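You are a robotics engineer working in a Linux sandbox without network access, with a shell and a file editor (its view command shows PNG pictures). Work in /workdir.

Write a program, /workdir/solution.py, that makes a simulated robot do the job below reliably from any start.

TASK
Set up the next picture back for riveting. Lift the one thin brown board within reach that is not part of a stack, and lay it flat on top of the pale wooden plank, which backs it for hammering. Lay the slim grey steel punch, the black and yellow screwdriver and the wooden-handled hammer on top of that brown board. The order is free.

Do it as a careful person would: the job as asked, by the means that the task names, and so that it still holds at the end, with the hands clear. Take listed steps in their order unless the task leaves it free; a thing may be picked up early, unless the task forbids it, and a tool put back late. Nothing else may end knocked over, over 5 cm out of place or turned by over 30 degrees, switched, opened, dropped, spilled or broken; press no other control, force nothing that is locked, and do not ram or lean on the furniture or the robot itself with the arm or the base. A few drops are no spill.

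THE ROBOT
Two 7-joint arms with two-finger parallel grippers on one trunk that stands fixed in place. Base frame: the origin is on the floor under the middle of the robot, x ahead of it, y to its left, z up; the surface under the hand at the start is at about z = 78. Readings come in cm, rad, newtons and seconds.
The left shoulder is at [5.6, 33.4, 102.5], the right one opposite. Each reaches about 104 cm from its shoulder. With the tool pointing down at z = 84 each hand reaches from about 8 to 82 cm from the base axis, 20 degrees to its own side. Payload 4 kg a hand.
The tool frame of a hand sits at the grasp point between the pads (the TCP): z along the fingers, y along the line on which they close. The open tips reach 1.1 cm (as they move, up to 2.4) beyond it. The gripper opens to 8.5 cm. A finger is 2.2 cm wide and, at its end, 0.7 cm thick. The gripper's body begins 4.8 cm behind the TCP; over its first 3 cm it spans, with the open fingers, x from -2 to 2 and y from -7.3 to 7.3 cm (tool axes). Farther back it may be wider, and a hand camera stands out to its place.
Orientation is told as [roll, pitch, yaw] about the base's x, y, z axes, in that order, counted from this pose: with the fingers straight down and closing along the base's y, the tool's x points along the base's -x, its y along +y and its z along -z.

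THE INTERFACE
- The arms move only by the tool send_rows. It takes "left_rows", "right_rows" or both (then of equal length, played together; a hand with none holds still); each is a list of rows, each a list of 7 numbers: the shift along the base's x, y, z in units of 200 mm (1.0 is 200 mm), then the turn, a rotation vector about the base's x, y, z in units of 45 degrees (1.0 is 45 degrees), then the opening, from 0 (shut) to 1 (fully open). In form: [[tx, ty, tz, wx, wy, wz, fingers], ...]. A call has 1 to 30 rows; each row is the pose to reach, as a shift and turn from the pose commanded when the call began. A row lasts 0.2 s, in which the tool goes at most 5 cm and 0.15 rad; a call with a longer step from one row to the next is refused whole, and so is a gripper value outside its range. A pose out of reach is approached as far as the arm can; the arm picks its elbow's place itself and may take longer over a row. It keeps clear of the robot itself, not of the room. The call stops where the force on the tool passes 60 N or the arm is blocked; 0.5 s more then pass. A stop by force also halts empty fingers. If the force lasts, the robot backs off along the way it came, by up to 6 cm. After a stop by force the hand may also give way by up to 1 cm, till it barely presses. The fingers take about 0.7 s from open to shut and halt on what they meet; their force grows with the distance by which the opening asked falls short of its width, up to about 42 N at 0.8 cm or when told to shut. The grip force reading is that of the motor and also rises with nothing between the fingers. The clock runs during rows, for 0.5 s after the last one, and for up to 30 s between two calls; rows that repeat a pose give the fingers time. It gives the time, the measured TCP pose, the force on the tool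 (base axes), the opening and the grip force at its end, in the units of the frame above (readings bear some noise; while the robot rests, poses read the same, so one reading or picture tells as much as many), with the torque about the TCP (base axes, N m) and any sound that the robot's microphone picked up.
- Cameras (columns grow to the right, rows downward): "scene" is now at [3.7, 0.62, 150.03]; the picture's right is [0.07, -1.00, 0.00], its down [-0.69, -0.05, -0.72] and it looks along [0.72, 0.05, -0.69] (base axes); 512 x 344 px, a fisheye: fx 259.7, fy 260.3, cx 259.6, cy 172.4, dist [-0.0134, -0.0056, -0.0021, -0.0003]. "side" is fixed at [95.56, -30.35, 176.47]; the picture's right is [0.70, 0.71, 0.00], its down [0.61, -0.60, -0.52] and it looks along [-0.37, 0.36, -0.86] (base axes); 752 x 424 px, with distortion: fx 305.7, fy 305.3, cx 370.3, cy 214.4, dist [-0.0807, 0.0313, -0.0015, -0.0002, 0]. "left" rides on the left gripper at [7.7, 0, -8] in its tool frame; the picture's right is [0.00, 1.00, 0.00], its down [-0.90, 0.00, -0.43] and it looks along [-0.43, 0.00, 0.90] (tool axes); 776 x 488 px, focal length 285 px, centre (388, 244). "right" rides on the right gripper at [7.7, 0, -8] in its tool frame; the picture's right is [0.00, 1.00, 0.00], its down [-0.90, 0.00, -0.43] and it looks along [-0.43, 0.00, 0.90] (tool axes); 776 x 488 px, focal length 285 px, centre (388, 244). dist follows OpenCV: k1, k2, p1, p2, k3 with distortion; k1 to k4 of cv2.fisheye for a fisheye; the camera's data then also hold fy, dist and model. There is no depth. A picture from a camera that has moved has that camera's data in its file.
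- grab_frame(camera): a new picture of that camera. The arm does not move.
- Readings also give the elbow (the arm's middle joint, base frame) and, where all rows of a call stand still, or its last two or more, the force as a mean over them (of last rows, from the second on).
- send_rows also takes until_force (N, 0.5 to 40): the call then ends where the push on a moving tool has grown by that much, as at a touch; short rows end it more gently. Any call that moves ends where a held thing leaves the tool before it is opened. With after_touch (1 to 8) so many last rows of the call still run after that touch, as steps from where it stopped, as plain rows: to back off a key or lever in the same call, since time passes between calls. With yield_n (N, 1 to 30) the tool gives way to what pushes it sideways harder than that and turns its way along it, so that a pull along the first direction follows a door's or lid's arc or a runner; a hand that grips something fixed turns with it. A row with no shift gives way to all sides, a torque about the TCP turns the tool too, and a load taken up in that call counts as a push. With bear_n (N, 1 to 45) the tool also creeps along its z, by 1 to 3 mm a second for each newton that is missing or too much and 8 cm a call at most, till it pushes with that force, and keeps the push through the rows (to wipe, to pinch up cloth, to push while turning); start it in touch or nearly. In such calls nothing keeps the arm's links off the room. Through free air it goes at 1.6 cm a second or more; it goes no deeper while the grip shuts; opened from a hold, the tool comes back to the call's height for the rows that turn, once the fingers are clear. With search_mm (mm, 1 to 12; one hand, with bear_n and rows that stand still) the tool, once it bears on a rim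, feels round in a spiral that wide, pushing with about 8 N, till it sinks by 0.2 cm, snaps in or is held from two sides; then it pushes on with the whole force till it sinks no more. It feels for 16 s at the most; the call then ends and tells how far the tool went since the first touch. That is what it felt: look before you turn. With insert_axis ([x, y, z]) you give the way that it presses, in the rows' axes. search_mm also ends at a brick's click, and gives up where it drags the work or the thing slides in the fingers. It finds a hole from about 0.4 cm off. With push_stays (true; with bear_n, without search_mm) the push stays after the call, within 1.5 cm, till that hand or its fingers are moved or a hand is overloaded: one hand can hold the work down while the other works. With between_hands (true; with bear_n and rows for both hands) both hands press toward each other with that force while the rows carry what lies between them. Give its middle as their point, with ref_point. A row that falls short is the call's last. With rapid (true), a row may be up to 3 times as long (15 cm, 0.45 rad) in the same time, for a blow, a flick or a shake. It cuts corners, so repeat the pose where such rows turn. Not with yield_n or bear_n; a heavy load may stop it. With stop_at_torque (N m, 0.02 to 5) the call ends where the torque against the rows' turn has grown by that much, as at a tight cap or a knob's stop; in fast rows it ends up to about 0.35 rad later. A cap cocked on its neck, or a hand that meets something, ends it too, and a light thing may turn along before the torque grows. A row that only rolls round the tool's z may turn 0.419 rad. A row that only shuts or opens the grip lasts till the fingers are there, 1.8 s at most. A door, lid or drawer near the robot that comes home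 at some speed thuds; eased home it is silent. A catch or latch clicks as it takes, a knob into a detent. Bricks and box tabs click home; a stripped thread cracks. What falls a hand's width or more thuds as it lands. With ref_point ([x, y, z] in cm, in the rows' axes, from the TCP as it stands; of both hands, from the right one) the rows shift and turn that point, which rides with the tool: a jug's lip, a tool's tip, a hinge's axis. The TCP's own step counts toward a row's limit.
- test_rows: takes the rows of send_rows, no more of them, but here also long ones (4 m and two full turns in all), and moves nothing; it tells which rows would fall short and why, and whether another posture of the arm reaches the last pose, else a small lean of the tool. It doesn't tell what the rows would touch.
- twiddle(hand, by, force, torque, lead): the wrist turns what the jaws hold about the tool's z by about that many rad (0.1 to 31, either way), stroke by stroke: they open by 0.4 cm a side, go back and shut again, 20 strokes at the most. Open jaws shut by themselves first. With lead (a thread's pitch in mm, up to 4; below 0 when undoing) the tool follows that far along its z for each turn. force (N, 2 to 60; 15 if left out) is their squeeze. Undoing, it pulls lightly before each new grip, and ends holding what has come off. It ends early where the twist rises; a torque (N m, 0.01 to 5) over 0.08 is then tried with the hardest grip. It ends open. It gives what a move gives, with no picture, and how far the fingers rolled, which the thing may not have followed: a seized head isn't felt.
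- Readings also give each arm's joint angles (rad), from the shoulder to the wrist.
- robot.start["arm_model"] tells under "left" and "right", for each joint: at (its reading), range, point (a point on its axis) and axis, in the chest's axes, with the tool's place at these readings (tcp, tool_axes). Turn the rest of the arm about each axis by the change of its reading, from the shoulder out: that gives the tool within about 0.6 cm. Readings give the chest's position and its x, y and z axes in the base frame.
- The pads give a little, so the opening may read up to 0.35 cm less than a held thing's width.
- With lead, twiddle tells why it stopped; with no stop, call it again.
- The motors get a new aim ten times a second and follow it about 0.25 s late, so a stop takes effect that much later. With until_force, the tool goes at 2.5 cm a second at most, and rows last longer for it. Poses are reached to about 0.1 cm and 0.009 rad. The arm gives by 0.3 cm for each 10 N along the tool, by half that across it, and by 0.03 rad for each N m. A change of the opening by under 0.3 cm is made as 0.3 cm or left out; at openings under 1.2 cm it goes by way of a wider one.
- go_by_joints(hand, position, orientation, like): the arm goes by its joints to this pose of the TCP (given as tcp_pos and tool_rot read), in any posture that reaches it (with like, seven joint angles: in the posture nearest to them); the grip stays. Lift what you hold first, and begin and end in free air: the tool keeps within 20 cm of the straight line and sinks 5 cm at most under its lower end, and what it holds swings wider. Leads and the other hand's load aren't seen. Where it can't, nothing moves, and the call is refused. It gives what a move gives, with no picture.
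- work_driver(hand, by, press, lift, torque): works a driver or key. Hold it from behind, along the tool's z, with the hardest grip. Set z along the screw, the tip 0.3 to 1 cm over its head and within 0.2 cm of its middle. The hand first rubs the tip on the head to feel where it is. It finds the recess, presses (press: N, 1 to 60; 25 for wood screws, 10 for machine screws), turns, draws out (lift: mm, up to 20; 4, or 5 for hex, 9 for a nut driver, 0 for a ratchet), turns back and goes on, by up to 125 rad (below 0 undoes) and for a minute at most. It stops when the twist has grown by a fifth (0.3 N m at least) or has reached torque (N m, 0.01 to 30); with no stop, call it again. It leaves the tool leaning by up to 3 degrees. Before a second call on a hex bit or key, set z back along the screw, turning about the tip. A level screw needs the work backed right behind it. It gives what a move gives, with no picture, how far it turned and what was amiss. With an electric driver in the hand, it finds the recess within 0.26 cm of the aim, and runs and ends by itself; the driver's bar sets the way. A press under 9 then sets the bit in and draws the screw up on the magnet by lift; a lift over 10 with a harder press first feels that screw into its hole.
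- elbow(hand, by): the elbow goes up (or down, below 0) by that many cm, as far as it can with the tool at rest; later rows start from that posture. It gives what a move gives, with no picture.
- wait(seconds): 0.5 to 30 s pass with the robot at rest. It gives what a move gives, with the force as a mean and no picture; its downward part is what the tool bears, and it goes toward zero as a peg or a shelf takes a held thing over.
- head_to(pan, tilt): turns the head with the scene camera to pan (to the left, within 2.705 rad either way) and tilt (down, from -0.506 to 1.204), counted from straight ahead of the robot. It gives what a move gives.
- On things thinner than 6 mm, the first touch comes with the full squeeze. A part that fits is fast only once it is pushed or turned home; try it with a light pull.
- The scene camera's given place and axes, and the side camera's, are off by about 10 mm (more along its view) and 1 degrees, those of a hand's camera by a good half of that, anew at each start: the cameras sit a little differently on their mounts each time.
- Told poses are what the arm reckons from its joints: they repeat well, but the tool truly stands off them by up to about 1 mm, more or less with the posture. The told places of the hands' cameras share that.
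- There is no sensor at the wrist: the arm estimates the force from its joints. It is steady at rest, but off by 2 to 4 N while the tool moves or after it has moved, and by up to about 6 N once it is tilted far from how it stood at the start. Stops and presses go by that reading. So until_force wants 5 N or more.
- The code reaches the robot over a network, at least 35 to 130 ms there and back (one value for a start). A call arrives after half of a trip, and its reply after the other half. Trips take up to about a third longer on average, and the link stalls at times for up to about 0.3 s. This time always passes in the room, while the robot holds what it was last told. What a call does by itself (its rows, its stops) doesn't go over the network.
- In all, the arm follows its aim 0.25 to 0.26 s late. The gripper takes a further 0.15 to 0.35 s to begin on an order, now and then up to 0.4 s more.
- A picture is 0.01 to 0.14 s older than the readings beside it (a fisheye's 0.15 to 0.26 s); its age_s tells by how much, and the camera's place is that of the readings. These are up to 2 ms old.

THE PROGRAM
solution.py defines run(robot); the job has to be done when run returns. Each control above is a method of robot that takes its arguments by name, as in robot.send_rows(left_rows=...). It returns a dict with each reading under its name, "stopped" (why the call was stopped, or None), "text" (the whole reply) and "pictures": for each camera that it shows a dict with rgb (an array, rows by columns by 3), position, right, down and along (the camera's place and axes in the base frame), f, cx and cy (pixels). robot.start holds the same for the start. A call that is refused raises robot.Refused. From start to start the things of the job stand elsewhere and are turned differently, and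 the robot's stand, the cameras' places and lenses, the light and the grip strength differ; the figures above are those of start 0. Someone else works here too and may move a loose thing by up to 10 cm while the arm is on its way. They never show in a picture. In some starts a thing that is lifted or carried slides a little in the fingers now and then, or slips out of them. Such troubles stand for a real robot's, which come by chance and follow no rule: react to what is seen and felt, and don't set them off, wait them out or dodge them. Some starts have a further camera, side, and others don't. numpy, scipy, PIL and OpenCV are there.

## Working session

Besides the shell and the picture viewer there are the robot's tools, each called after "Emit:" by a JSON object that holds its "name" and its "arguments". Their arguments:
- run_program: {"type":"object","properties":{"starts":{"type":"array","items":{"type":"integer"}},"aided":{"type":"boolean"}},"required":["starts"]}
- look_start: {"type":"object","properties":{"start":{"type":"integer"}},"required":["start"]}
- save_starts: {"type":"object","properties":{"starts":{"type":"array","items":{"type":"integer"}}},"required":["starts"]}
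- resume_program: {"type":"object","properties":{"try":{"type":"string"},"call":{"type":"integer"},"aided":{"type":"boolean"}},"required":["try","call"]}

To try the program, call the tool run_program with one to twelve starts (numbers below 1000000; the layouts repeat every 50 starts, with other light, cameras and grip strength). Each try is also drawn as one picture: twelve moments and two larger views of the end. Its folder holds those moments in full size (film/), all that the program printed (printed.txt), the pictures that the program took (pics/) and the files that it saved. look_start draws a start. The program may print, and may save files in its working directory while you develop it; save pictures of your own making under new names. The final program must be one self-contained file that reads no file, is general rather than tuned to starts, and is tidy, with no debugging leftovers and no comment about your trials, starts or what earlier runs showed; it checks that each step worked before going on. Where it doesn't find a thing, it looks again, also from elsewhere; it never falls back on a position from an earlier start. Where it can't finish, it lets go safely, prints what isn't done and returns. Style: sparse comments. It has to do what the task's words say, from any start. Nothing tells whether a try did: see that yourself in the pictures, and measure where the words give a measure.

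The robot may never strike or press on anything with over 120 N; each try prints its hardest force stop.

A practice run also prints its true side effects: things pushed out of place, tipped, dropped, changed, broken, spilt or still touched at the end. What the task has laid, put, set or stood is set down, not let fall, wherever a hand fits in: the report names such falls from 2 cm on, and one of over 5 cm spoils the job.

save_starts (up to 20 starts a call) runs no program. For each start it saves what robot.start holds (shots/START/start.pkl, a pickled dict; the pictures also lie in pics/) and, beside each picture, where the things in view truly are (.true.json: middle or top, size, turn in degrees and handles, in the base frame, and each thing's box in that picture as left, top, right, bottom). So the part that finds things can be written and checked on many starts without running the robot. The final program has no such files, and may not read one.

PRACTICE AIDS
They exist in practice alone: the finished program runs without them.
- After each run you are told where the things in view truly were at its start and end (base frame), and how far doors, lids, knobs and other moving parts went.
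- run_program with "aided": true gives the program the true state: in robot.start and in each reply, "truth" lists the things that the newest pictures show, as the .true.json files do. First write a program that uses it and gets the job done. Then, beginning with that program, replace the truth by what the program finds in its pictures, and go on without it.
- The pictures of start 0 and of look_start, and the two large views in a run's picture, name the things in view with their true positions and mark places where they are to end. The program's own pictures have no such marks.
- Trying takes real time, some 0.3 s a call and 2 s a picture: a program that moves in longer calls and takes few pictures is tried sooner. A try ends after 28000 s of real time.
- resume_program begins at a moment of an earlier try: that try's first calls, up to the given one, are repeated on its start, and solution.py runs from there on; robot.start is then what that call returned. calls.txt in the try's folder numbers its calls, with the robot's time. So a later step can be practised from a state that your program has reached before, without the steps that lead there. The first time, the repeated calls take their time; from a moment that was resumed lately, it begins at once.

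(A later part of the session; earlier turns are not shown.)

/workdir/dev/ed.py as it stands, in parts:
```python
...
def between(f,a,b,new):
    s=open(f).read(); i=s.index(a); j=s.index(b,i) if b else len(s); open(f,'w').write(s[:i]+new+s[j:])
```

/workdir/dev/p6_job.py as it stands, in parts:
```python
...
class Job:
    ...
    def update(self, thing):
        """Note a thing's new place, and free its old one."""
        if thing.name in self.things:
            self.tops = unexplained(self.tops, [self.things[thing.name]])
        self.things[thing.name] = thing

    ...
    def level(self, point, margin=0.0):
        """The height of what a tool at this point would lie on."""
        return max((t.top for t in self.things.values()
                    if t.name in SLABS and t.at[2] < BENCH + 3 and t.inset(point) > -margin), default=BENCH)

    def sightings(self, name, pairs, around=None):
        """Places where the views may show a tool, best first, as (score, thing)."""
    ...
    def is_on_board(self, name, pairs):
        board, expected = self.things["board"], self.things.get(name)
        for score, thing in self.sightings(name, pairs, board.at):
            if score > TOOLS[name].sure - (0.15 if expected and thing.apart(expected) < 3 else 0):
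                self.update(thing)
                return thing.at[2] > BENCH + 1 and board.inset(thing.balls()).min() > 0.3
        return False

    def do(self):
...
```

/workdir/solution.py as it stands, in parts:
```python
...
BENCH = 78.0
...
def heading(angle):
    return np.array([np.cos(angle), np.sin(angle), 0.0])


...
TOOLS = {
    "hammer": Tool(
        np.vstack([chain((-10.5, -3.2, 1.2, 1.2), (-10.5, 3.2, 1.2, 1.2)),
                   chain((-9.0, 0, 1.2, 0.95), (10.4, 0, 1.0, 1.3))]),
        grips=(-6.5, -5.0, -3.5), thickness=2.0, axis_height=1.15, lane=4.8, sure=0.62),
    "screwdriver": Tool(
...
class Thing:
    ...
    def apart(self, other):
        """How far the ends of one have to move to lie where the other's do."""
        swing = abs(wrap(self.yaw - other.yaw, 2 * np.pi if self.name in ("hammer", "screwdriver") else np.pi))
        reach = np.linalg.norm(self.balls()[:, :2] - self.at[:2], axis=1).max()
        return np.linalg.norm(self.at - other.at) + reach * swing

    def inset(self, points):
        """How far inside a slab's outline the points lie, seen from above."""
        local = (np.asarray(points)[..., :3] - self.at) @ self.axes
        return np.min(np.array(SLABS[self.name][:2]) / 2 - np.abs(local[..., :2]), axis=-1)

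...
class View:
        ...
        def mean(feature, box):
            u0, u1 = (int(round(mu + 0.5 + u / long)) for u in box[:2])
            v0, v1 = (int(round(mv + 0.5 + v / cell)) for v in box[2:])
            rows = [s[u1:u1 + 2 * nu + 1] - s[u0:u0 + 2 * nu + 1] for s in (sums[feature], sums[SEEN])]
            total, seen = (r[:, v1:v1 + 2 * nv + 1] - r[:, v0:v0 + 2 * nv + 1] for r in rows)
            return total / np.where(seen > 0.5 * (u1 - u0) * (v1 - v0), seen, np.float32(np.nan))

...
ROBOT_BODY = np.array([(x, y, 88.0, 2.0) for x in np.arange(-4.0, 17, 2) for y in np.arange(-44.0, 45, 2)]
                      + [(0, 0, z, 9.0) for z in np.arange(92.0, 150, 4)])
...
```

```bash
cd /workdir/dev; cat p4_plan.py p5_move.py
```

```text
# ---------------------------------------------------------------- planning

ROBOT_BODY = np.array([(x, y, 88.0, 2.0) for x in np.arange(-4.0, 17, 2) for y in np.arange(-44.0, 45, 2)]
                      + [(0, 0, z, 9.0) for z in np.arange(92.0, 150, 4)])


class Room:
    """What a hand has to keep clear of: the bench and slabs as floors, all else as balls."""

    def __init__(self, floors, balls, bench=BENCH):
        self.bench, self.floors = bench, floors
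        self.balls = np.vstack([ROBOT_BODY, *balls])
        self.tree = cKDTree(self.balls[:, :3])

    def gap(self, balls):
        distance, nearest = self.tree.query(balls[:, :3], distance_upper_bound=20)
        return np.min(np.minimum(distance, 20) - balls[:, 3] - self.balls[nearest % len(self.balls), 3])

    def headroom(self, balls):
        floor = np.full(len(balls), self.bench)
        for slab in self.floors:
            floor = np.where(slab.inset(balls) > -balls[:, 3] - 0.3, np.maximum(floor, slab.top), floor)
        return np.min(balls[:, 2] - balls[:, 3] - floor)

    def clearance(self, balls):
        return min(self.gap(balls), self.headroom(balls))


def along(poses, balls):
    return np.vstack([carried(balls, p, rot) for p, rot in poses])


def strain(arm, poses, like=None):
    """How awkward it is for the arm to pass through these poses; infinite if it cannot."""
    worst = 0.0
    for i, (p, rot) in enumerate(poses):
        q = arm.posture(p, rot, like, slack=0.35)
        if q is None or (i and np.abs(q - like).max() > 1.2):
            return np.inf
        like = q
        worst = max(worst, np.sum(np.maximum(0, [0.6 - q[3], q[3] - 2.25, 0.35 - abs(q[5]), abs(q[5]) - 1.75,
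                                                 abs(q[4]) - 2.3, abs(q[6]) - 2.5])))
    return worst


def crowding(gap, needed, wanted):
    return np.inf if gap < needed else max(0.0, wanted - gap) / (wanted - needed)


@dataclass(frozen=True)
class Pinch:
    """A grip on a tool: where along it, how the hand leans, and whether the hand faces its heavy end."""
    name: str
    offset: float
    lean: float
    facing: float

    def pose(self, thing, skew=0.0):
        """The hand's pose with the fingers' lowest corner on what the tool lies on."""
        tool = TOOLS[self.name]
        rot = aim(thing.yaw + self.facing + skew, self.lean)
        tip = tip_depth(tool.thickness)
        x, z = np.meshgrid(np.linspace(-1.1, 1.1, 12), np.linspace(tip - 3.7, tip, 24))
        pad = np.column_stack([x.ravel(), np.zeros(x.size), z.ravel()]) @ rot.T
        drop = pad[:, 2].min()
        middle = pad[np.abs(pad[:, 2] - drop - tool.axis_height + 0.1) < 0.2].mean(axis=0)
        return thing.at + heading(thing.yaw) * self.offset - [middle[0], middle[1], drop], rot


def column(p, rot, heights=(0.15, 1.2, 2.5, 5.0, 8.0, 12.0)):
    return [(p + UP * h, rot) for h in heights]


def rank_grips(arm, room, thing):
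    """Ways to pick a tool up, best first, as (cost, pinch, skew, opening)."""
    tool, options = TOOLS[thing.name], []
    itself = Room([], [thing.balls()])
    body = hand_spheres(2.0)[hand_spheres(2.0)[:, 3] > 0.5]
    for offset, facing, lean in itertools.product(tool.grips, (0, np.pi), (0, 12, -12, 24, -24, 35, 45, 52, 58, 62)):
        pinch = Pinch(thing.name, offset, lean * DEG, facing)
        for skew in (0,) if thing.name == "punch" else (0, 12, -12, 24, -24, 34, -34, 42, -42, 50, -50, 56, -56):
            if abs(skew) > 24 and thing.name == "hammer":
                continue
            poses = column(*pinch.pose(thing, skew * DEG))
            cost = 2 * strain(arm, poses[::5]) + (lean / 45) ** 2 + (skew / 20) ** 2 + 0.3 * tool.grips.index(offset)
            if cost == np.inf or room.headroom(carried(body, *poses[0])) < 0.4:
                continue
            widths = {}
            for width in (tool.thickness + 1.6, tool.thickness + 2.6, tool.thickness + 3.8, 7.0, FULL_OPEN):
                hand = along(poses, hand_spheres(width))
                widths[width] = (2 * crowding(room.gap(hand), 0.3, 2.0) + 1.5 * crowding(itself.gap(hand), 0.25, 1.6)
                                 + 0.02 * width)
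            width = min(widths, key=widths.get)
            options.append((cost + widths[width], pinch, skew * DEG, width))
    return sorted((o for o in options if o[0] < np.inf), key=lambda o: o[0])


def best_spot(arm, room, pinch, spots):
    """The cheapest of the (cost, thing) spots at which this grip can lay the tool, as (cost, thing)."""
    best = np.inf, None
    for cost, spot in spots:
        if cost >= best[0]:
            break
        poses = column(*pinch.pose(spot))
        cost += 2 * strain(arm, poses[::5])
        if cost < best[0]:
            hand = along(poses, hand_spheres(TOOLS[spot.name].thickness + 1.4))
            cost += crowding(room.gap(hand), 0.5, 1.5) + crowding(room.gap(spot.balls()), 0.8, 2.0)
            best = min(best, (cost, spot), key=lambda b: b[0])
    return best


def plan_transfer(arm, room, thing, spots, room_there):
    """A grip and a spot that suit each other, as (pinch, skew, opening, spot)."""
    best, known = (np.inf,), {}
    for cost, pinch, skew, width in rank_grips(arm, room, thing):
        if cost >= best[0]:
            break
        if pinch not in known:
            known[pinch] = best_spot(arm, room_there, pinch, spots)
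        best = min(best, (cost + known[pinch][0], pinch, skew, width, known[pinch][1]), key=lambda b: b[0])
    need(best[0] < np.inf, f"found no way to move the {thing.name}")
    return best[1:]


def spots_on_board(name, board, plank):
    """Places on the board over the plank, by rising cost; each tool prefers a lane of its own."""
    tool, spots = TOOLS[name], []
    middle = ((plank.at - board.at) @ board.axes)[0]
    for u, v, yaw in itertools.product(np.arange(-8, 8.1, 2), np.arange(-4.5, 4.6, 1.5),
                                       (0, 15, -15, 30, -30, 180, 165, 195, 150, 210)):
        at = board.at + board.axes @ [middle + u, tool.lane + v, SLABS["board"][2]]
        spot = Thing(name, at, board.yaw + yaw * DEG)
        support = plank.inset(at + heading(spot.yaw) * tool.grips[0])
        cost = (crowding(board.inset(spot.balls()).min(), 2.0, 3.0) + crowding(support, 1.0, 3.5)
                + 0.05 * abs(u) + 0.6 * abs(v) + 0.06 * abs(wrap(yaw, 180)))
        spots.append((cost, spot))
    return sorted((s for s in spots if s[0] < np.inf), key=lambda s: s[0])


def board_grip(board, skew):
    """The pose that pinches the board's near end; the board's yaw points to its far end."""
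    rot = sideways(board.yaw + skew)
    length, _, thickness = SLABS["board"]
    return board.at + board.axes @ [-length / 2, 0, thickness / 2] + rot[:, 2] * (1.0 - 1.1 * abs(np.tan(skew))), rot


def laying(board, skew):
    """The stages of laying the board down: its far end first, then its near end let down on the lower finger."""
    p, rot = board_grip(board, skew)
    far = board.at + board.axes[:, 0] * SLABS["board"][0] / 2
    tilt = turn(board.axes[:, 1] * 11 * DEG)
    p, rot = np.r_[far[:2], BENCH + 0.2] + tilt @ (p - far) - board.axes[:, 0] * 0.7, tilt @ rot
    rest = np.array([0, LAY_OPENING / 2, -1.0])
    corner = np.array([0, LAY_OPENING / 2 + 0.7, tip_depth(LAY_OPENING)])
    steep = sideways(bearing(rot[:, 2]), 40 * DEG)
    start = p + rot @ rest
    end = np.r_[start[:2], BENCH + 0.25 + (steep @ (rest - corner))[2]]
    lower = [(a - r @ rest, r) for a, r in straight(start, rot, end, steep, 0.6, 0.06)]
    out = lower[-1][0] - heading(bearing(rot[:, 2])) * 4.5
    return (p, rot), lower, (out, steep)


def grip_route(board, skew):
    """The poses on the way to pinching and lifting the board."""
    p, rot = board_grip(board, skew)
    return [(p - rot[:, 2] * 7 + UP * 12, rot), (p - rot[:, 2] * 7, rot), (p, rot), (p + UP * 5, rot)]


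def board_skews(arm, room, board):
    """The cost of each angle at which the hand can take the board."""
    costs = {}
    for skew in np.arange(-30, 31, 10) * DEG:
        poses = grip_route(board, skew)
        costs[skew] = ((skew / (25 * DEG)) ** 2 + 3 * strain(arm, poses)
                       + 2 * crowding(room.clearance(along(poses, hand_spheres(PINCH_OPENING))), 0.4, 2.0))
    return {skew: cost for skew, cost in costs.items() if cost < np.inf}


def laying_route(board, skew):
    rest, lower, out = laying(board, skew)
    return [(rest[0] + UP * 7, rest[1]), rest, lower[len(lower) // 2], lower[-1], out, (out[0] + UP * 12, out[1])]


def airspace(board):
    sheet = board.balls()
    return np.vstack([sheet + [0, 0, h, 0] for h in (-0.8, 2, 5, 8)])


def plan_laying(arm, room, plank, skews):
    """The best way to lay the board on the plank, as (cost, skew, the laid board)."""
    options = []
    for yaw, u, v in itertools.product([wrap(plank.yaw, np.pi / 2) / DEG + 90, *range(50, 141, 6)],
                                       (0, 2, -2, 4, -4, 6, -6), (0, 1.5, -1.5, 3, -3)):
        laid = Thing("board", plank.at + turn(UP * yaw * DEG) @ [u, v, SLABS["plank"][2]], yaw * DEG)
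        askew = abs(wrap(laid.yaw - plank.yaw, np.pi / 2))
        cost = (0.25 * abs(u) + 0.4 * abs(v) + 1.5 * min(askew / (20 * DEG), 1) + abs(np.sin(laid.yaw - plank.yaw))
                + crowding(plank.inset(laid.at), 4.5, 7.0) + crowding(-plank.inset(board_grip(laid, 0)[0]), 2.0, 4.0))
        options.append((cost, laid))
    best = np.inf, None, None
    for cost, laid in sorted(options, key=lambda o: o[0]):
        if cost >= best[0]:
            break
        cost += 3 * crowding(room.gap(airspace(laid)), 0.7, 2.5)
        for skew, extra in skews.items() if cost < best[0] else ():
            poses = laying_route(laid, skew)
            total = cost + extra + 3 * strain(arm, poses)
            if total < best[0]:
                total += 2 * crowding(room.gap(along(poses, hand_spheres(LAY_OPENING))), 0.4, 2.0)
                best = min(best, (total, skew, laid), key=lambda b: b[0])
    return best


def spots_on_bench(thing, nearest_x):
    """Places on the bench to set a tool aside, nearest first; the bench is known to reach as near as nearest_x."""
    spots = [(0.05 * np.hypot(dx, dy) + 0.002 * abs(turned), Thing(thing.name, thing.at + [dx, dy, 0], thing.yaw + turned * DEG))
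             for dx, dy, turned in itertools.product(range(-12, 21, 4), range(-28, 29, 4), (0, 45, -45, 90, -90))]
    return sorted((s for s in spots if s[1].balls()[:, 0].min() > nearest_x), key=lambda s: s[0])


def viewpoint(arm, room, point, distance, azimuth_cost):
    """A pose from which the hand's camera looks down on a point."""
    options = []
    for azimuth, lean, extra in itertools.product(np.arange(-180, 180, 15) * DEG, np.array([15, 30, 45, 60]) * DEG, (0, 8)):
        rot = aim(azimuth, lean)
        p = point - rot @ (LENS + SIGHT * (distance + extra))
        poses = [(p + rot[:, 1] * side * BASELINE, rot) for side in (-0.5, 0.5)]
        cost = (2 * strain(arm, poses) + 2 * lean + 0.1 * extra + azimuth_cost(azimuth)
                + 0.1 * np.linalg.norm(turn_of(rot @ arm.rot.T)))
        if cost < np.inf:
            options.append((cost + crowding(room.clearance(along(poses, hand_spheres(FULL_OPEN))), 3.0, 6.0), p, rot))
    cost, p, rot = min(options, key=lambda o: o[0], default=(np.inf, None, None))
    need(cost < np.inf, "found no place to look from")
    return p, rot


# ---------------------------------------------------------------- moving

def park(arm):
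    """Swing the idle left arm out of the way."""
    offset = arm.p - arm.shoulder
    start, swing, radius = bearing(offset), 60 * DEG - bearing(offset), np.hypot(*offset[:2])
    shares = np.linspace(0, 1, int(abs(swing) / 0.1) + 9)[1:]
    arm.play([(arm.shoulder + heading(start + swing * k) * (radius + (35 - radius) * k)
               + UP * (offset[2] + (11 - offset[2]) * min(1, 2 * k)), turn(UP * swing * k) @ arm.rot) for k in shares])


def travel(arm, room, p, rot, width=None, load=NOTHING):
    """Move through free air to a pose, arching over what is in the way; tells whether the hand got there."""
    q = arm.posture(p, rot, slack=0.35)
    need(q is not None, "a pose is out of reach")
    width = arm.width if width is None else width
    body = np.vstack([hand_spheres(max(width, arm.width, 2.0)), load])
    margin = lambda poses: room.clearance(along(poses, body))
    for _ in range(2):
        wanted = min(3.0 if len(load) else 5.0, margin([(arm.p, arm.rot), (p, rot)]) - 0.7)
        path = max((arm.sweep(q, p, rot, arch) for arch in (0, 0.05, 0.1, 0.15, 0.22, 0.32, 0.45)),
                   key=lambda poses: min(margin(poses), wanted))
        arrived = arm.play(path, width)
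        LOG("travel", arrived, round(margin(path), 1), round(wanted, 1), p, arm.p - p, arm.q - q, arm.stopped)
        need(not arm.stopped, "the hand was stopped on its way")
        if arrived:
            break
    return arm.settle(q, p, rot)


def touch(arm, depth, force=6.0):
    """Feel down by at most `depth`; the height at which the hand met something, or None."""
    arm.line(arm.p - UP * depth, step=0.12, until_force=force)
    LOG("touch", arm.at[0], arm.force, arm.stopped)
    return arm.at[0][2] if arm.stopped else None


def holds(arm, name):
    thickness = TOOLS[name].thickness if name in TOOLS else SLABS[name][2]
    LOG("holds", name, arm.gap, arm.force, arm.torque)
    return max(0.12, thickness - 0.5) < arm.gap < thickness + 0.6


def grasp(arm, thing, pinch, skew):
    """Close on a tool from just above it; returns how far over the planned height it was taken."""
    p, rot = pinch.pose(thing, skew)
    shorter = (tip_depth(TOOLS[thing.name].thickness) - tip_depth(arm.width)) * np.cos(pinch.lean)
    need(arm.line(p + UP * 3.5, rot, step=2.0) and arm.line(p + UP * (0.9 - shorter), step=0.5, until_force=9),
         f"a finger met something beside the {thing.name}")
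    met = touch(arm, 1.5)
    rise = 0.15 + (0.0 if met is None else met + shorter - p[2])
    LOG("rise", rise)
    need(rise < 0.7, f"the fingers did not get down beside the {thing.name}")
    arm.line(p + UP * rise, rot, step=0.5)
    arm.grip(0)
    need(holds(arm, thing.name), f"the fingers did not close on the {thing.name}")
    return rise


def lift(arm, room, name, load):
    """Raise a grasped tool; a stretched arm is too weak for that unless it also draws in."""
    start, body = arm.p, np.vstack([hand_spheres(2.0), load])
    inward = unit((arm.shoulder - start) * [1, 1, 0]) * np.clip((0.8 - arm.q[3]) / 0.4, 0, 1)
    margin = lambda way: room.gap(along([(start + way * h, arm.rot) for h in (1, 2, 4, 6.5)], body))
    way = max((UP + inward * k for k in (1, 0.5, 0)), key=lambda way: min(margin(way), 0.8))
    for height, step in ((2.0, 0.7), (6.5, 1.5)):
        arm.line(start + way * height, step=step)
        need(not arm.stopped and holds(arm, name), f"the {name} did not come along")


def put(arm, room, spot, pinch, rise):
    """Lift the grasped tool, carry it over and set it down."""
    p, rot = pinch.pose(spot)
    load = carried(carried(spot.balls(), -p, np.eye(3)), np.zeros(3), rot.T)
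    lift(arm, room, spot.name, load)
    need(travel(arm, room, p + UP * 5, rot, load=load), f"the {spot.name} did not get to its place")
    if arm.line(p + UP * (rise + 0.6), step=0.5, until_force=9):
        touch(arm, 0.6)
    LOG("down", arm.at[0][2] - p[2] - rise, arm.stopped)
    need(holds(arm, spot.name), f"the {spot.name} left the fingers")
    arm.grip(TOOLS[spot.name].thickness + 1.4)
    arm.line(arm.p + UP * 2, step=0.7)
    arm.line(p + UP * 12, rot, step=2.5)
```

```bash
cd /workdir/dev; cat p6_job.py; cat mk.py ed.py sm.sh lg.sh
```

```text
# ---------------------------------------------------------------- the job

# Where the hand stands to survey the bench: (position, azimuth and lean in degrees).
STATIONS = [((44, -34, 108), 145, 10), ((48, -4, 107), 170, 14), ((44, 12, 108), 120, 25), ((44, 30, 108), 80, 35),
            ((58, 12, 110), 0, 28), ((52, -14, 106), -50, 22), ((44, -36, 106), -30, 20), ((74, -26, 106), -10, 35),
            ((84, -4, 105), 15, 45)]
OTHER_STATIONS = [((70, -12, 105), 50, 25), ((66, -34, 104), 10, 15), ((46, -42, 104), -90, 15), ((42, -20, 104), -120, 10),
                  ((40, -4, 104), 90, 15), ((50, 20, 106), 40, 35), ((66, 22, 108), 50, 45)]


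def unexplained(tops, things):
    """The raised spots that are no part of these things."""
    for thing in things:
        if thing.name in SLABS:
            own = (thing.inset(tops) > -1.6) & (np.abs(tops[:, 2] - thing.top) < 2.5)
        else:
            balls = thing.balls()
            distance, nearest = cKDTree(balls[:, :2]).query(tops[:, :2])
            own = (distance < balls[nearest, 3] + 1.4) & (tops[:, 2] < balls[nearest, 2] + balls[nearest, 3] + 1.2)
        tops = tops[~own]
    return tops


def columns(tops):
    """Balls that fill the space from the bench up to each top."""
    layers = [tops[tops[:, 2] - depth > BENCH + 0.4] - UP * (depth + 0.5) for depth in range(22)]
    return np.pad(np.vstack(layers), ((0, 0), (0, 1)), constant_values=0.5)


class Job:
    def __init__(self, robot):
        self.robot, self.arm, self.idle_arm = robot, Arm(robot, "right"), Arm(robot, "left")
        self.mount, self.head_mount = None, np.zeros(6)
        self.things = {}
        self.mapper, self.tops, self.stand = Mapper(), np.zeros((0, 3)), np.zeros((0, 3))
        self.leads = {name: [] for name in TOOLS}
        self.doubts, self.failures = [], []
        self.searches = itertools.cycle((OTHER_STATIONS, STATIONS))
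        self.undone = ["board", "screwdriver", "hammer", "punch"]

    # ------------------------------------------------------------ knowing the bench

    def room(self, *without, extra=NOTHING):
        if self.mount is None:
            return Room([], [self.idle_arm.balls()], BENCH + 18)
        things = [thing for name, thing in self.things.items() if name not in without]
        clutter = columns(np.vstack([unexplained(self.tops, self.things.values()), self.stand]))
        return Room([t for t in things if t.name in SLABS],
                    [self.idle_arm.balls(), clutter, extra, *(t.balls() for t in things if t.name in TOOLS)])

    def update(self, thing):
        """Note a thing's new place, and free its old one."""
        if thing.name in self.things:
            self.tops = unexplained(self.tops, [self.things[thing.name]])
        self.things[thing.name] = thing

    def look(self, camera="right"):
        self.robot.wait(seconds=0.5)
        picture = self.robot.grab_frame(camera=camera)["pictures"][camera]
        if camera == "scene":
            return View(picture, self.head_mount)
        return View(picture, np.zeros(6) if self.mount is None else self.mount, self.arm)

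    def scan(self, poses):
        """Take a pair of pictures at each pose, and map what stands up from the bench."""
        pairs = []
        for p, rot in poses:
            travel(self.arm, self.room(), p - rot[:, 1] * BASELINE / 2, rot, FULL_OPEN)
            first = self.look()
            self.arm.line(self.arm.p + self.arm.rot[:, 1] * BASELINE)
            pairs.append((first, self.look()))
        if self.mount is None:
            self.mount = calibrate([first for first, _ in pairs])
            LOG("mount", self.mount * [1, 1, 1, 57, 57, 57])
            for view in itertools.chain(*pairs):
                view.set_mount(self.mount)
                view.mask_hand()
        self.tops = np.vstack([self.tops, self.mapper.tops(pairs)])
        return pairs

    def survey(self, stations):
        return self.scan([(np.array(p, float), aim(azimuth * DEG, lean * DEG)) for p, azimuth, lean in stations])

    def inspect(self, point, distance, azimuth_cost=lambda azimuth: 0):
        return self.scan([viewpoint(self.arm, self.room(), point, distance, azimuth_cost)])

    def inspect_tool(self, thing):
        """Look closely along a tool, from another side than in the looks that left a doubt."""
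        used = self.doubted_from(thing)
        cost = lambda azimuth: (2 * max(0, 0.7 - abs(np.cos(azimuth - thing.yaw)))
                                + sum(3 * max(0, 0.8 - abs(wrap(azimuth - other))) for other in used))
        return self.inspect(thing.at, 20 + 0.6 * np.ptp(TOOLS[thing.name].balls[:, 0]), cost)

    def doubted_from(self, thing):
        return [azimuth for other, azimuth in self.doubts
                if other.name == thing.name and np.linalg.norm(other.at - thing.at) < 5]

    def inspect_board(self):
        board = self.things["board"]
        return self.inspect(board.at, 32.0, lambda azimuth: 2 * abs(np.cos(azimuth - board.yaw)))

    def level(self, point, margin=0.0):
        """The height of what a tool at this point would lie on."""
        return max((t.top for t in self.things.values()
                    if t.name in SLABS and t.at[2] < BENCH + 3 and t.inset(point) > -margin), default=BENCH)

    def sightings(self, name, pairs, around=None):
        """Places where the views may show a tool, best first, as (score, thing)."""
        others = [t for t in self.things.values() if t.name != name]
        tops = unexplained(self.tops, others)
        for view in itertools.chain(*pairs):
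            view.hide_columns(np.vstack([tops[tops[:, 2] > BENCH + 3.5], self.stand]))
            if "board" in self.undone:
                view.hide_slab(self.things["board"])
        tall = tops[tops[:, 2] > BENCH + 2.8 * TOOLS[name].axis_height]
        taken = cKDTree(np.vstack([ROBOT_BODY[:, :2], tall[:, :2], *(t.balls()[:, :2] for t in others if t.name in TOOLS)]))

        def possible(thing):
            balls, middle = thing.balls(), thing.at + heading(thing.yaw) * TOOLS[name].grips[0]
            levels = [self.level(p, 0.4) for p in balls[[0, -1], :3]] if name == "punch" else [self.level(middle)]
            return (np.allclose(levels, thing.at[2], atol=0.1) and taken.query(balls[:, :2])[0].mean() > 1.5
                    and np.linalg.norm(middle[:2] - self.arm.shoulder[:2]) < 104 and middle[0] > 20)

        floors = [BENCH] if "board" in self.undone else [BENCH, self.things["board"].top]
        found = [(score - 0.08 * sum(t.name == name and t.apart(thing) < 4 for t in self.failures), thing)
                 for z in floors for score, thing in find_tools(name, pairs, z, possible, around)]
        found.sort(key=lambda m: -m[0])
        LOG("sightings", name, [(round(float(s), 2), t.at.round(1).tolist(), round(t.yaw / DEG)) for s, t in found[:1] + [m for m in found if np.linalg.norm(m[1].at - found[0][1].at) > 5][:2]])
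        return [m for m in found if m[0] > 0.35]

    def best_lead(self, name):
        return max(((score - 0.1 * len(self.doubted_from(thing)), thing) for score, thing in self.leads[name]),
                   key=lambda m: m[0], default=(0.0, None))

    def follow_up(self, pairs, names):
        """Keep the places where these tools may be; a convincing one counts as the tool until a close look tells."""
        for name in names:
            self.leads[name] += self.sightings(name, pairs)
            score, thing = self.best_lead(name)
            if score > TOOLS[name].sure:
                self.things[name] = thing

    def map_bench(self):
        """Find everything afresh."""
        stale, pairs = len(self.tops), []
        for stations in (STATIONS, OTHER_STATIONS):
            pairs += self.survey(stations)
            views = [pair[i % 2] for i, pair in enumerate(pairs)]
            board = find_slab("board", views, np.arange(BENCH + 1, BENCH + 18, 2.5))
            covered = board and board.at[2] < BENCH + 3 and self.things.get("plank")
            plank = covered or find_slab("plank", views, [BENCH])
            if plank and board:
                break
        need(plank and board, "the board and the plank were not both found")
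        self.things = {"plank": plank, "board": board}
        self.tops = unexplained(self.tops[stale:], [plank, board])
        if board.at[2] > BENCH + 3:
            disc = Grid.around(board.at, 6.5, 1.0).points(board.at[2] - 0.5).reshape(-1, 3)
            self.stand = disc[np.linalg.norm(disc - board.at, axis=1) < 5.8]
        self.leads = {name: [] for name in TOOLS}
        self.follow_up(pairs, TOOLS)

    # ------------------------------------------------------------ the tools

    def locate(self, name):
        """Where a tool is taken to lie; the bench is searched again when no good lead is left."""
        if name not in self.things and self.best_lead(name)[0] < 0.48:
            self.follow_up(self.survey(next(self.searches)), [name])
        if name not in self.things:
            need(self.leads[name], f"the {name} is nowhere to be seen")
            self.things[name] = self.best_lead(name)[1]
        return self.things[name]

    def confirm(self, name, follow=True):
        """Take a close look at the likeliest place of a tool, and return the tool as it lies there."""
        lead = self.locate(name)
        try:
            found = self.sightings(name, self.inspect_tool(lead), lead.at)
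            self.leads[name] = found + [m for m in self.leads[name] if np.linalg.norm(m[1].at - lead.at) > 8]
            need(found and found[0][0] > TOOLS[name].sure - 0.05 * min(2, len(self.doubted_from(found[0][1]))),
                 f"the {name} is not plain to see where it seemed to be")
        except Trouble:
            self.doubts.append((self.things.pop(name), bearing(self.arm.rot[:, 0])))
            raise
        self.update(found[0][1])
        if follow and np.linalg.norm(found[0][1].at - lead.at) > 6:
            return self.confirm(name, follow=False)
        return self.things[name]

    def carry(self, name, spots, extra):
        """Pick a tool up and set it down on one of the spots that `spots` gives for it, if it gives any."""
        arm, thing = self.arm, self.confirm(name)
        places = spots(thing)
        if places is None:
            return
        again = any(t.name == name and t.apart(thing) < 1.5 for t in self.failures)
        self.failures.append(thing)
        pinch, skew, width, spot = plan_transfer(arm, self.room(name), thing, places, self.room(name, extra=extra))
        LOG("plan", thing, (pinch, round(skew / DEG), width, spot))
        p, rot = pinch.pose(thing, skew)
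        need(travel(arm, self.room(), p + UP * 12, rot, width) and arm.line(p + UP * 4.5, step=2.5),
             f"the hand did not get to the {name}")
        score, _ = refine_tool(thing, [self.look()], 1.5)
        LOG("low", round(score, 2), round(_.apart(thing), 2))
        need(score > (0.2 if again else 0.4), f"the {name} is no longer between the fingers")
        rise = grasp(arm, thing, pinch, skew)
        self.failures.pop()
        self.leads[name] = []
        self.tops = unexplained(self.tops, [self.things.pop(name)])
        put(arm, self.room(), spot, pinch, rise)
        self.things[name] = spot

    def let_go(self):
        """Set down whatever is held, open and rise."""
        arm = self.arm
        if arm.width == 0:
            if arm.gap > 0.12 and arm.line(np.r_[arm.p[:2], min(arm.p[2], BENCH + 1.5)], step=0.5, until_force=7):
                touch(arm, 1.5)
            arm.grip(arm.gap + 1.6)
        arm.line(np.r_[arm.p[:2], max(arm.p[2], min(arm.p[2] + 12, BENCH + 15))], step=1.5)

    def move_tool(self, name, spots, extra=NOTHING):
        for _ in range(8):
            try:
                return self.carry(name, spots, extra)
            except Trouble as trouble:
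                print(f"Trying again: {trouble}.")
                LOG("at", self.arm.p, self.arm.gap, self.arm.stopped)
                dropped, below = self.arm.width == 0 and name not in self.things, np.r_[self.arm.p[:2], BENCH]
                self.let_go()
                if dropped:
                    self.follow_up(self.inspect(below, 32.0), [name])
        raise Trouble(f"the {name} could not be moved")

    # ------------------------------------------------------------ the board

    def plan_board(self, *without):
        room = self.room("board", *without)
        return plan_laying(self.arm, room, self.things["plank"], board_skews(self.arm, room, self.things["board"]))

    def make_room(self):
        """Set aside the tools that lie where the board or the hand has to go."""
        cost, skew, laid = self.plan_board(*TOOLS)
        need(laid, "found no way to lay the board")
        unseen = [name for name in TOOLS if name not in self.things]
        if unseen:
            self.follow_up(self.inspect(laid.at, 32.0), unseen)
        route = grip_route(self.things["board"], skew) + laying_route(laid, skew)
        space = np.vstack([airspace(laid), along(route, hand_spheres(LAY_OPENING))]) + [0, 0, 0, 2.0]
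        blocks = lambda thing: Room([], [space]).gap(thing.balls()) < 0
        aside = lambda thing: spots_on_bench(thing, min(laid.at[0], thing.at[0]) - 1) if blocks(thing) else None
        LOG("board costs", cost, self.plan_board()[0])
        for name in TOOLS:
            if name in self.things and blocks(self.things[name]) and self.plan_board()[0] > cost + 2.5:
                self.move_tool(name, aside, space)

    def take_board(self, skew):
        arm, board = self.arm, self.things["board"]
        above, before, grip, lifted = grip_route(board, skew)
        need(travel(arm, self.room(), *above, PINCH_OPENING), "the hand did not get to the board")
        self.head_mount = align(self.look("scene"), [board, self.things["plank"]])
        need(arm.line(*before), "the hand did not get to the board")
        seen, support, _ = fit_slab(board, [self.look("scene")])
        LOG("head", self.head_mount * [1, 1, 1, 57, 57, 57], seen.apart(board), support)
        need(support > 0.4 and seen.apart(board) < 2, "the board is no longer where it was")
        need(arm.line(*grip, step=0.5, until_force=9), "the fingers met the board's edge")
        arm.grip(0)
        need(holds(arm, "board"), "the fingers did not close on the board")
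        self.hover_board(board, skew, step=1.0)

    def hover_board(self, place, skew, step=2.5):
        """Hold the board over a place, a little higher than it lay."""
        p, rot = board_grip(place, skew)
        arrived = self.arm.line(np.r_[p[:2], self.things["board"].at[2] + 5], rot, step=step, swing=0.06)
        need(arrived and holds(self.arm, "board"), "the board did not come along")

    def aim_board(self, laid, skew):
        """Bring the board over the plank, allowing for its turning in the fingers and for a shifted plank."""
        self.hover_board(laid, skew)
        view, arm_length = self.look("scene"), (laid.at - self.arm.p) * [1, 1, 0]
        guesses = [Thing("board", self.arm.p + turn(UP * by) @ arm_length, laid.yaw + by) for by in np.arange(-8, 9, 4) * DEG]
        seen, support, _ = max((fit_slab(guess, [view], free_height=True) for guess in guesses), key=lambda fit: fit[1])
        LOG("held", seen.at - guesses[2].at, (seen.yaw - laid.yaw) / DEG, support, _ / DEG)
        if support > 0.8:
            skew -= seen.yaw - laid.yaw
        plank = find_slab("plank", [self.look()], [BENCH], least=0.9)
        if plank and plank.apart(self.things["plank"]) > 3:
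            self.update(plank)
            laid = plan_laying(self.arm, self.room("board"), plank, {skew: 0})[2]
            need(laid, "found no way to lay the board")
        self.hover_board(laid, skew)
        return laid, skew

    def lay_board(self, laid, skew):
        arm = self.arm
        rest, lower, out = laying(laid, skew)
        need(arm.line(rest[0] + UP * 3, rest[1], step=1.5, swing=0.04) and arm.line(rest[0], step=0.6)
             and holds(arm, "board"), "the board did not get down")
        arm.grip(LAY_OPENING)
        self.things["board"] = laid
        need(arm.play(lower) and arm.line(out[0], step=0.5), "the hand did not get out from under the board")
        arm.line(out[0] + UP * 12)

    def leave_board(self, skew):
        """Put the board back if it is still held, and draw away from it."""
        arm, board = self.arm, self.things["board"]
        if arm.width == 0 and holds(arm, "board"):
            p, rot = board_grip(board, skew)
            arm.line(np.r_[arm.p[:2], p[2] + 5], step=1.5)
            arm.line(p + UP * 5, rot, step=2.5, swing=0.06)
            arm.line(p, step=0.5, until_force=9)
        arm.grip(PINCH_OPENING)
        arm.line(arm.p - arm.rot[:, 2] * 7, step=1.0)
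        arm.line(np.r_[arm.p[:2], max(arm.p[2], BENCH + 22)], step=2.5)

    def board_lies_well(self, pairs):
        board, support, tilt = fit_slab(self.things["board"], pairs[0], free_height=True)
        plank = self.things["plank"]
        LOG("laid", board.at - self.things["board"].at, (board.yaw - self.things["board"].yaw) / DEG, support, tilt / DEG)
        if support < 0.5 or tilt > 2 * DEG or abs(board.at[2] - plank.top) > 0.6 or plank.inset(board.at) < 3:
            return False
        self.things["board"] = replace(board, at=np.r_[board.at[:2], plank.top])
        return True

    def move_board(self):
        for _ in range(3):
            self.make_room()
            _, skew, laid = self.plan_board()
            need(laid, "found no way to lay the board")
            LOG("laying", skew / DEG, laid, (laid.at - self.things["plank"].at))
            try:
                self.take_board(skew)
                self.lay_board(*self.aim_board(laid, skew))
            except Trouble as trouble:
                print(f"Trying again: {trouble}.")
                self.leave_board(skew)
            if self.board_lies_well(self.inspect_board()):
                return
            self.map_bench()
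            if self.board_lies_well(self.inspect_board()):
                return
        raise Trouble("the board could not be laid")

    # ------------------------------------------------------------ all of it

    def is_on_board(self, name, pairs):
        board, expected = self.things["board"], self.things.get(name)
        for score, thing in self.sightings(name, pairs, board.at):
            if score > TOOLS[name].sure - (0.15 if expected and thing.apart(expected) < 3 else 0):
                self.update(thing)
                return thing.at[2] > BENCH + 1 and board.inset(thing.balls()).min() > 0.3
        return False

    def do(self):
        self.robot.head_to(pan=0.15, tilt=0.93)
        park(self.idle_arm)
        self.arm.line(np.r_[self.arm.p[:2], BENCH + 34])
        self.map_bench()
        vacated = self.things["board"].at * [1, 1, 0] + UP * BENCH
        self.move_board()
        self.undone.remove("board")
        unseen = [name for name in TOOLS if name not in self.things]
        if unseen:
            self.follow_up([self.inspect(vacated + shift, 32.0)[0] for shift in ([-2, -12, 0], [12, -10, 0])], unseen)
        for _ in range(3):
            for name in self.undone:
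                try:
                    self.move_tool(name, lambda thing: spots_on_board(name, self.things["board"], self.things["plank"]))
                except Trouble as trouble:
                    print(f"Leaving it for now: {trouble}.")
            pairs = self.inspect_board()
            if not self.board_lies_well(pairs):
                self.undone.insert(0, "board")
                raise Trouble("the board no longer lies flat on the plank")
            self.undone = [name for name in TOOLS if not self.is_on_board(name, pairs)]
            if not self.undone:
                return


def run(robot):
    job = Job(robot)
    try:
        job.do()
    except (Trouble, robot.Refused) as trouble:
        print(f"Stopping: {trouble}.")
        job.let_go()
    print("Not done: " + ", ".join(job.undone) + "." if job.undone else "The board and the three tools are in place.")
import sys,re
parts='p0_head p1_arm p2_cam p3a_stereo p3b_slab p3c_tool p4_plan p5_move p6_job'.split()
src=''.join(open(f'/workdir/dev/{p}.py').read() for p in parts)
if 'final' in sys.argv:
    src=''.join(l for l in src.splitlines(True) if not l.lstrip().startswith('LOG('))
else:
    src+='''

import time as _time
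np.set_printoptions(precision=2,suppress=True,linewidth=200)
_f=open('log.txt','w'); _t0=_time.process_time()
def LOG(*a): print('%4.0f'%(_time.process_time()-_t0),*[round(float(x),2) if isinstance(x,float) else x for x in a],file=_f,flush=True)
Thing.__repr__=lambda t:'%s(%.1f %.1f %.1f %d)'%(t.name,*t.at,round(t.yaw/DEG))
Pinch.__repr__=lambda t:'pinch(%.1f lean %d face %d)'%(t.offset,round(t.lean/DEG),round(t.facing/DEG))
_print=print
def print(*a,**k):
    _print(*a,**k)
    if not k: _print('>>>>',*a,file=_f,flush=True)
'''
open('/workdir/solution.py','w').write(src)
def sub(f,a,b):
    s=open(f).read(); assert s.count(a)>=1,(f,a); open(f,'w').write(s.replace(a,b))
def between(f,a,b,new):
    s=open(f).read(); i=s.index(a); j=s.index(b,i) if b else len(s); open(f,'w').write(s[:i]+new+s[j:])
#!/bin/bash
# compact per-start summary of a run
for d in $(ls -d /workdir/runs/$1_start* | sort -t t -k4 -n); do python3 - $d <<'PY'
import sys,re
d=sys.argv[1]; L=open(d+'/log.txt').read().splitlines(); o=[]
for l in L:
    w=l.split()
    if len(w)<2: continue
    if w[1]=='sightings':
        sc=re.findall(r'\((-?[\d.]+), \[(.*?),(.*?),',l)
        if sc:
            p=[float(x) for x in sc[0][1:]]; r=[s[0] for s in sc[1:]]
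            o.append(w[2][0]+sc[0][0][1:]+('/'+r[0][1:] if r else ''))
        else: o.append(w[2][0]+'-')
    elif w[1]=='low': o.append('low'+w[2][1:])
    elif w[1]=='down' and abs(float(w[2]))>0.15: o.append('DOWN'+w[2])
    elif w[1]=='at': o.append('z'+re.search(r'([\d.]+) *\]',l).group(1))
    elif w[1]=='travel' and (w[2]!='True' or float(w[3])<1.0): o.append('TR(%s %s)'%(w[2][0],w[3]))
    elif w[1:3]==['board','costs']: o.append('cost%s/%s'%(w[3],w[4]))
    elif w[1]=='held' or w[1]=='laid':
        v=[float(x) for x in re.search(r'\[(.*?)\]',l).group(1).split()]
        if max(map(abs,v))>0.7 or abs(float(w[-3]))>2 or float(w[-2])<0.7: o.append(' '.join(w[1:]).upper())
    elif w[1]=='head' and (float(w[-2])>0.7 or float(w[-1])<0.7): o.append('HEAD%s/%s'%(w[-2],w[-1]))
    elif w[1]=='laying':
        v=[float(x) for x in re.search(r'\[(.*?)\]',l).group(1).split()]
        if abs(v[0])+abs(v[1])>0.1: o.append('off%.0f'%((v[0]**2+v[1]**2)**.5))
    elif w[0]=='>>>>' and w[1]!='The': o.append('<'+' '.join(w[3:])[-22:]+'>')
print(d.split('start')[1]+':',' '.join(o))
PY
done
#!/bin/bash
# usage: lg.sh run start [pattern]
grep -v "travel True" /workdir/runs/$1_start$2/log.txt | grep -E "${3:-.}" | cut -c1-${4:-170}
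```

```bash
cd /workdir/dev; python - <<'E'
from ed import *
between('p6_job.py','    def is_on_board(','    def do(self)','''    def is_on_board(self, name, pairs):
        board, expected = self.things["board"], self.things.get(name)
        found = [(score + (0.15 if expected and thing.apart(expected) < 3 else 0), thing)
                 for score, thing in self.sightings(name, pairs, board.at)]
        score, thing = max(found, key=lambda m: m[0], default=(0.0, None))
        if score < TOOLS[name].sure:
            return False
        self.update(thing)
        return thing.at[2] > BENCH + 1 and board.inset(thing.balls()).min() > 0.3

''')
between('p6_job.py','        taken = cKDTree(','        floors = [BENCH]','''        tools = [t for t in others if t.name in TOOLS]
        taken = cKDTree(np.vstack([ROBOT_BODY[:, :2], tall[:, :2], *(t.balls()[:, :2] for t in tools)]))
        laid = cKDTree(np.vstack([ROBOT_BODY[:, :2], *(t.balls()[:, :2] for t in tools if t.at[2] > BENCH + 1)]))

        def possible(thing):
            balls, middle = thing.balls(), thing.at + heading(thing.yaw) * TOOLS[name].grips[0]
            levels = [self.level(p, 0.4) for p in balls[[0, -1], :3]] if name == "punch" else [self.level(middle)]
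            return (np.allclose(levels, thing.at[2], atol=0.1) and taken.query(balls[:, :2])[0].mean() > 1.5
                    and np.quantile(laid.query(balls[:, :2])[0], 0.2) > 1.0
                    and np.linalg.norm(middle[:2] - self.arm.shoulder[:2]) < 104 and middle[0] > 20)

''')
E
python mk.py; python -c "import ast;ast.parse(open('/workdir/solution.py').read())"; nproc
```

```text
2
```

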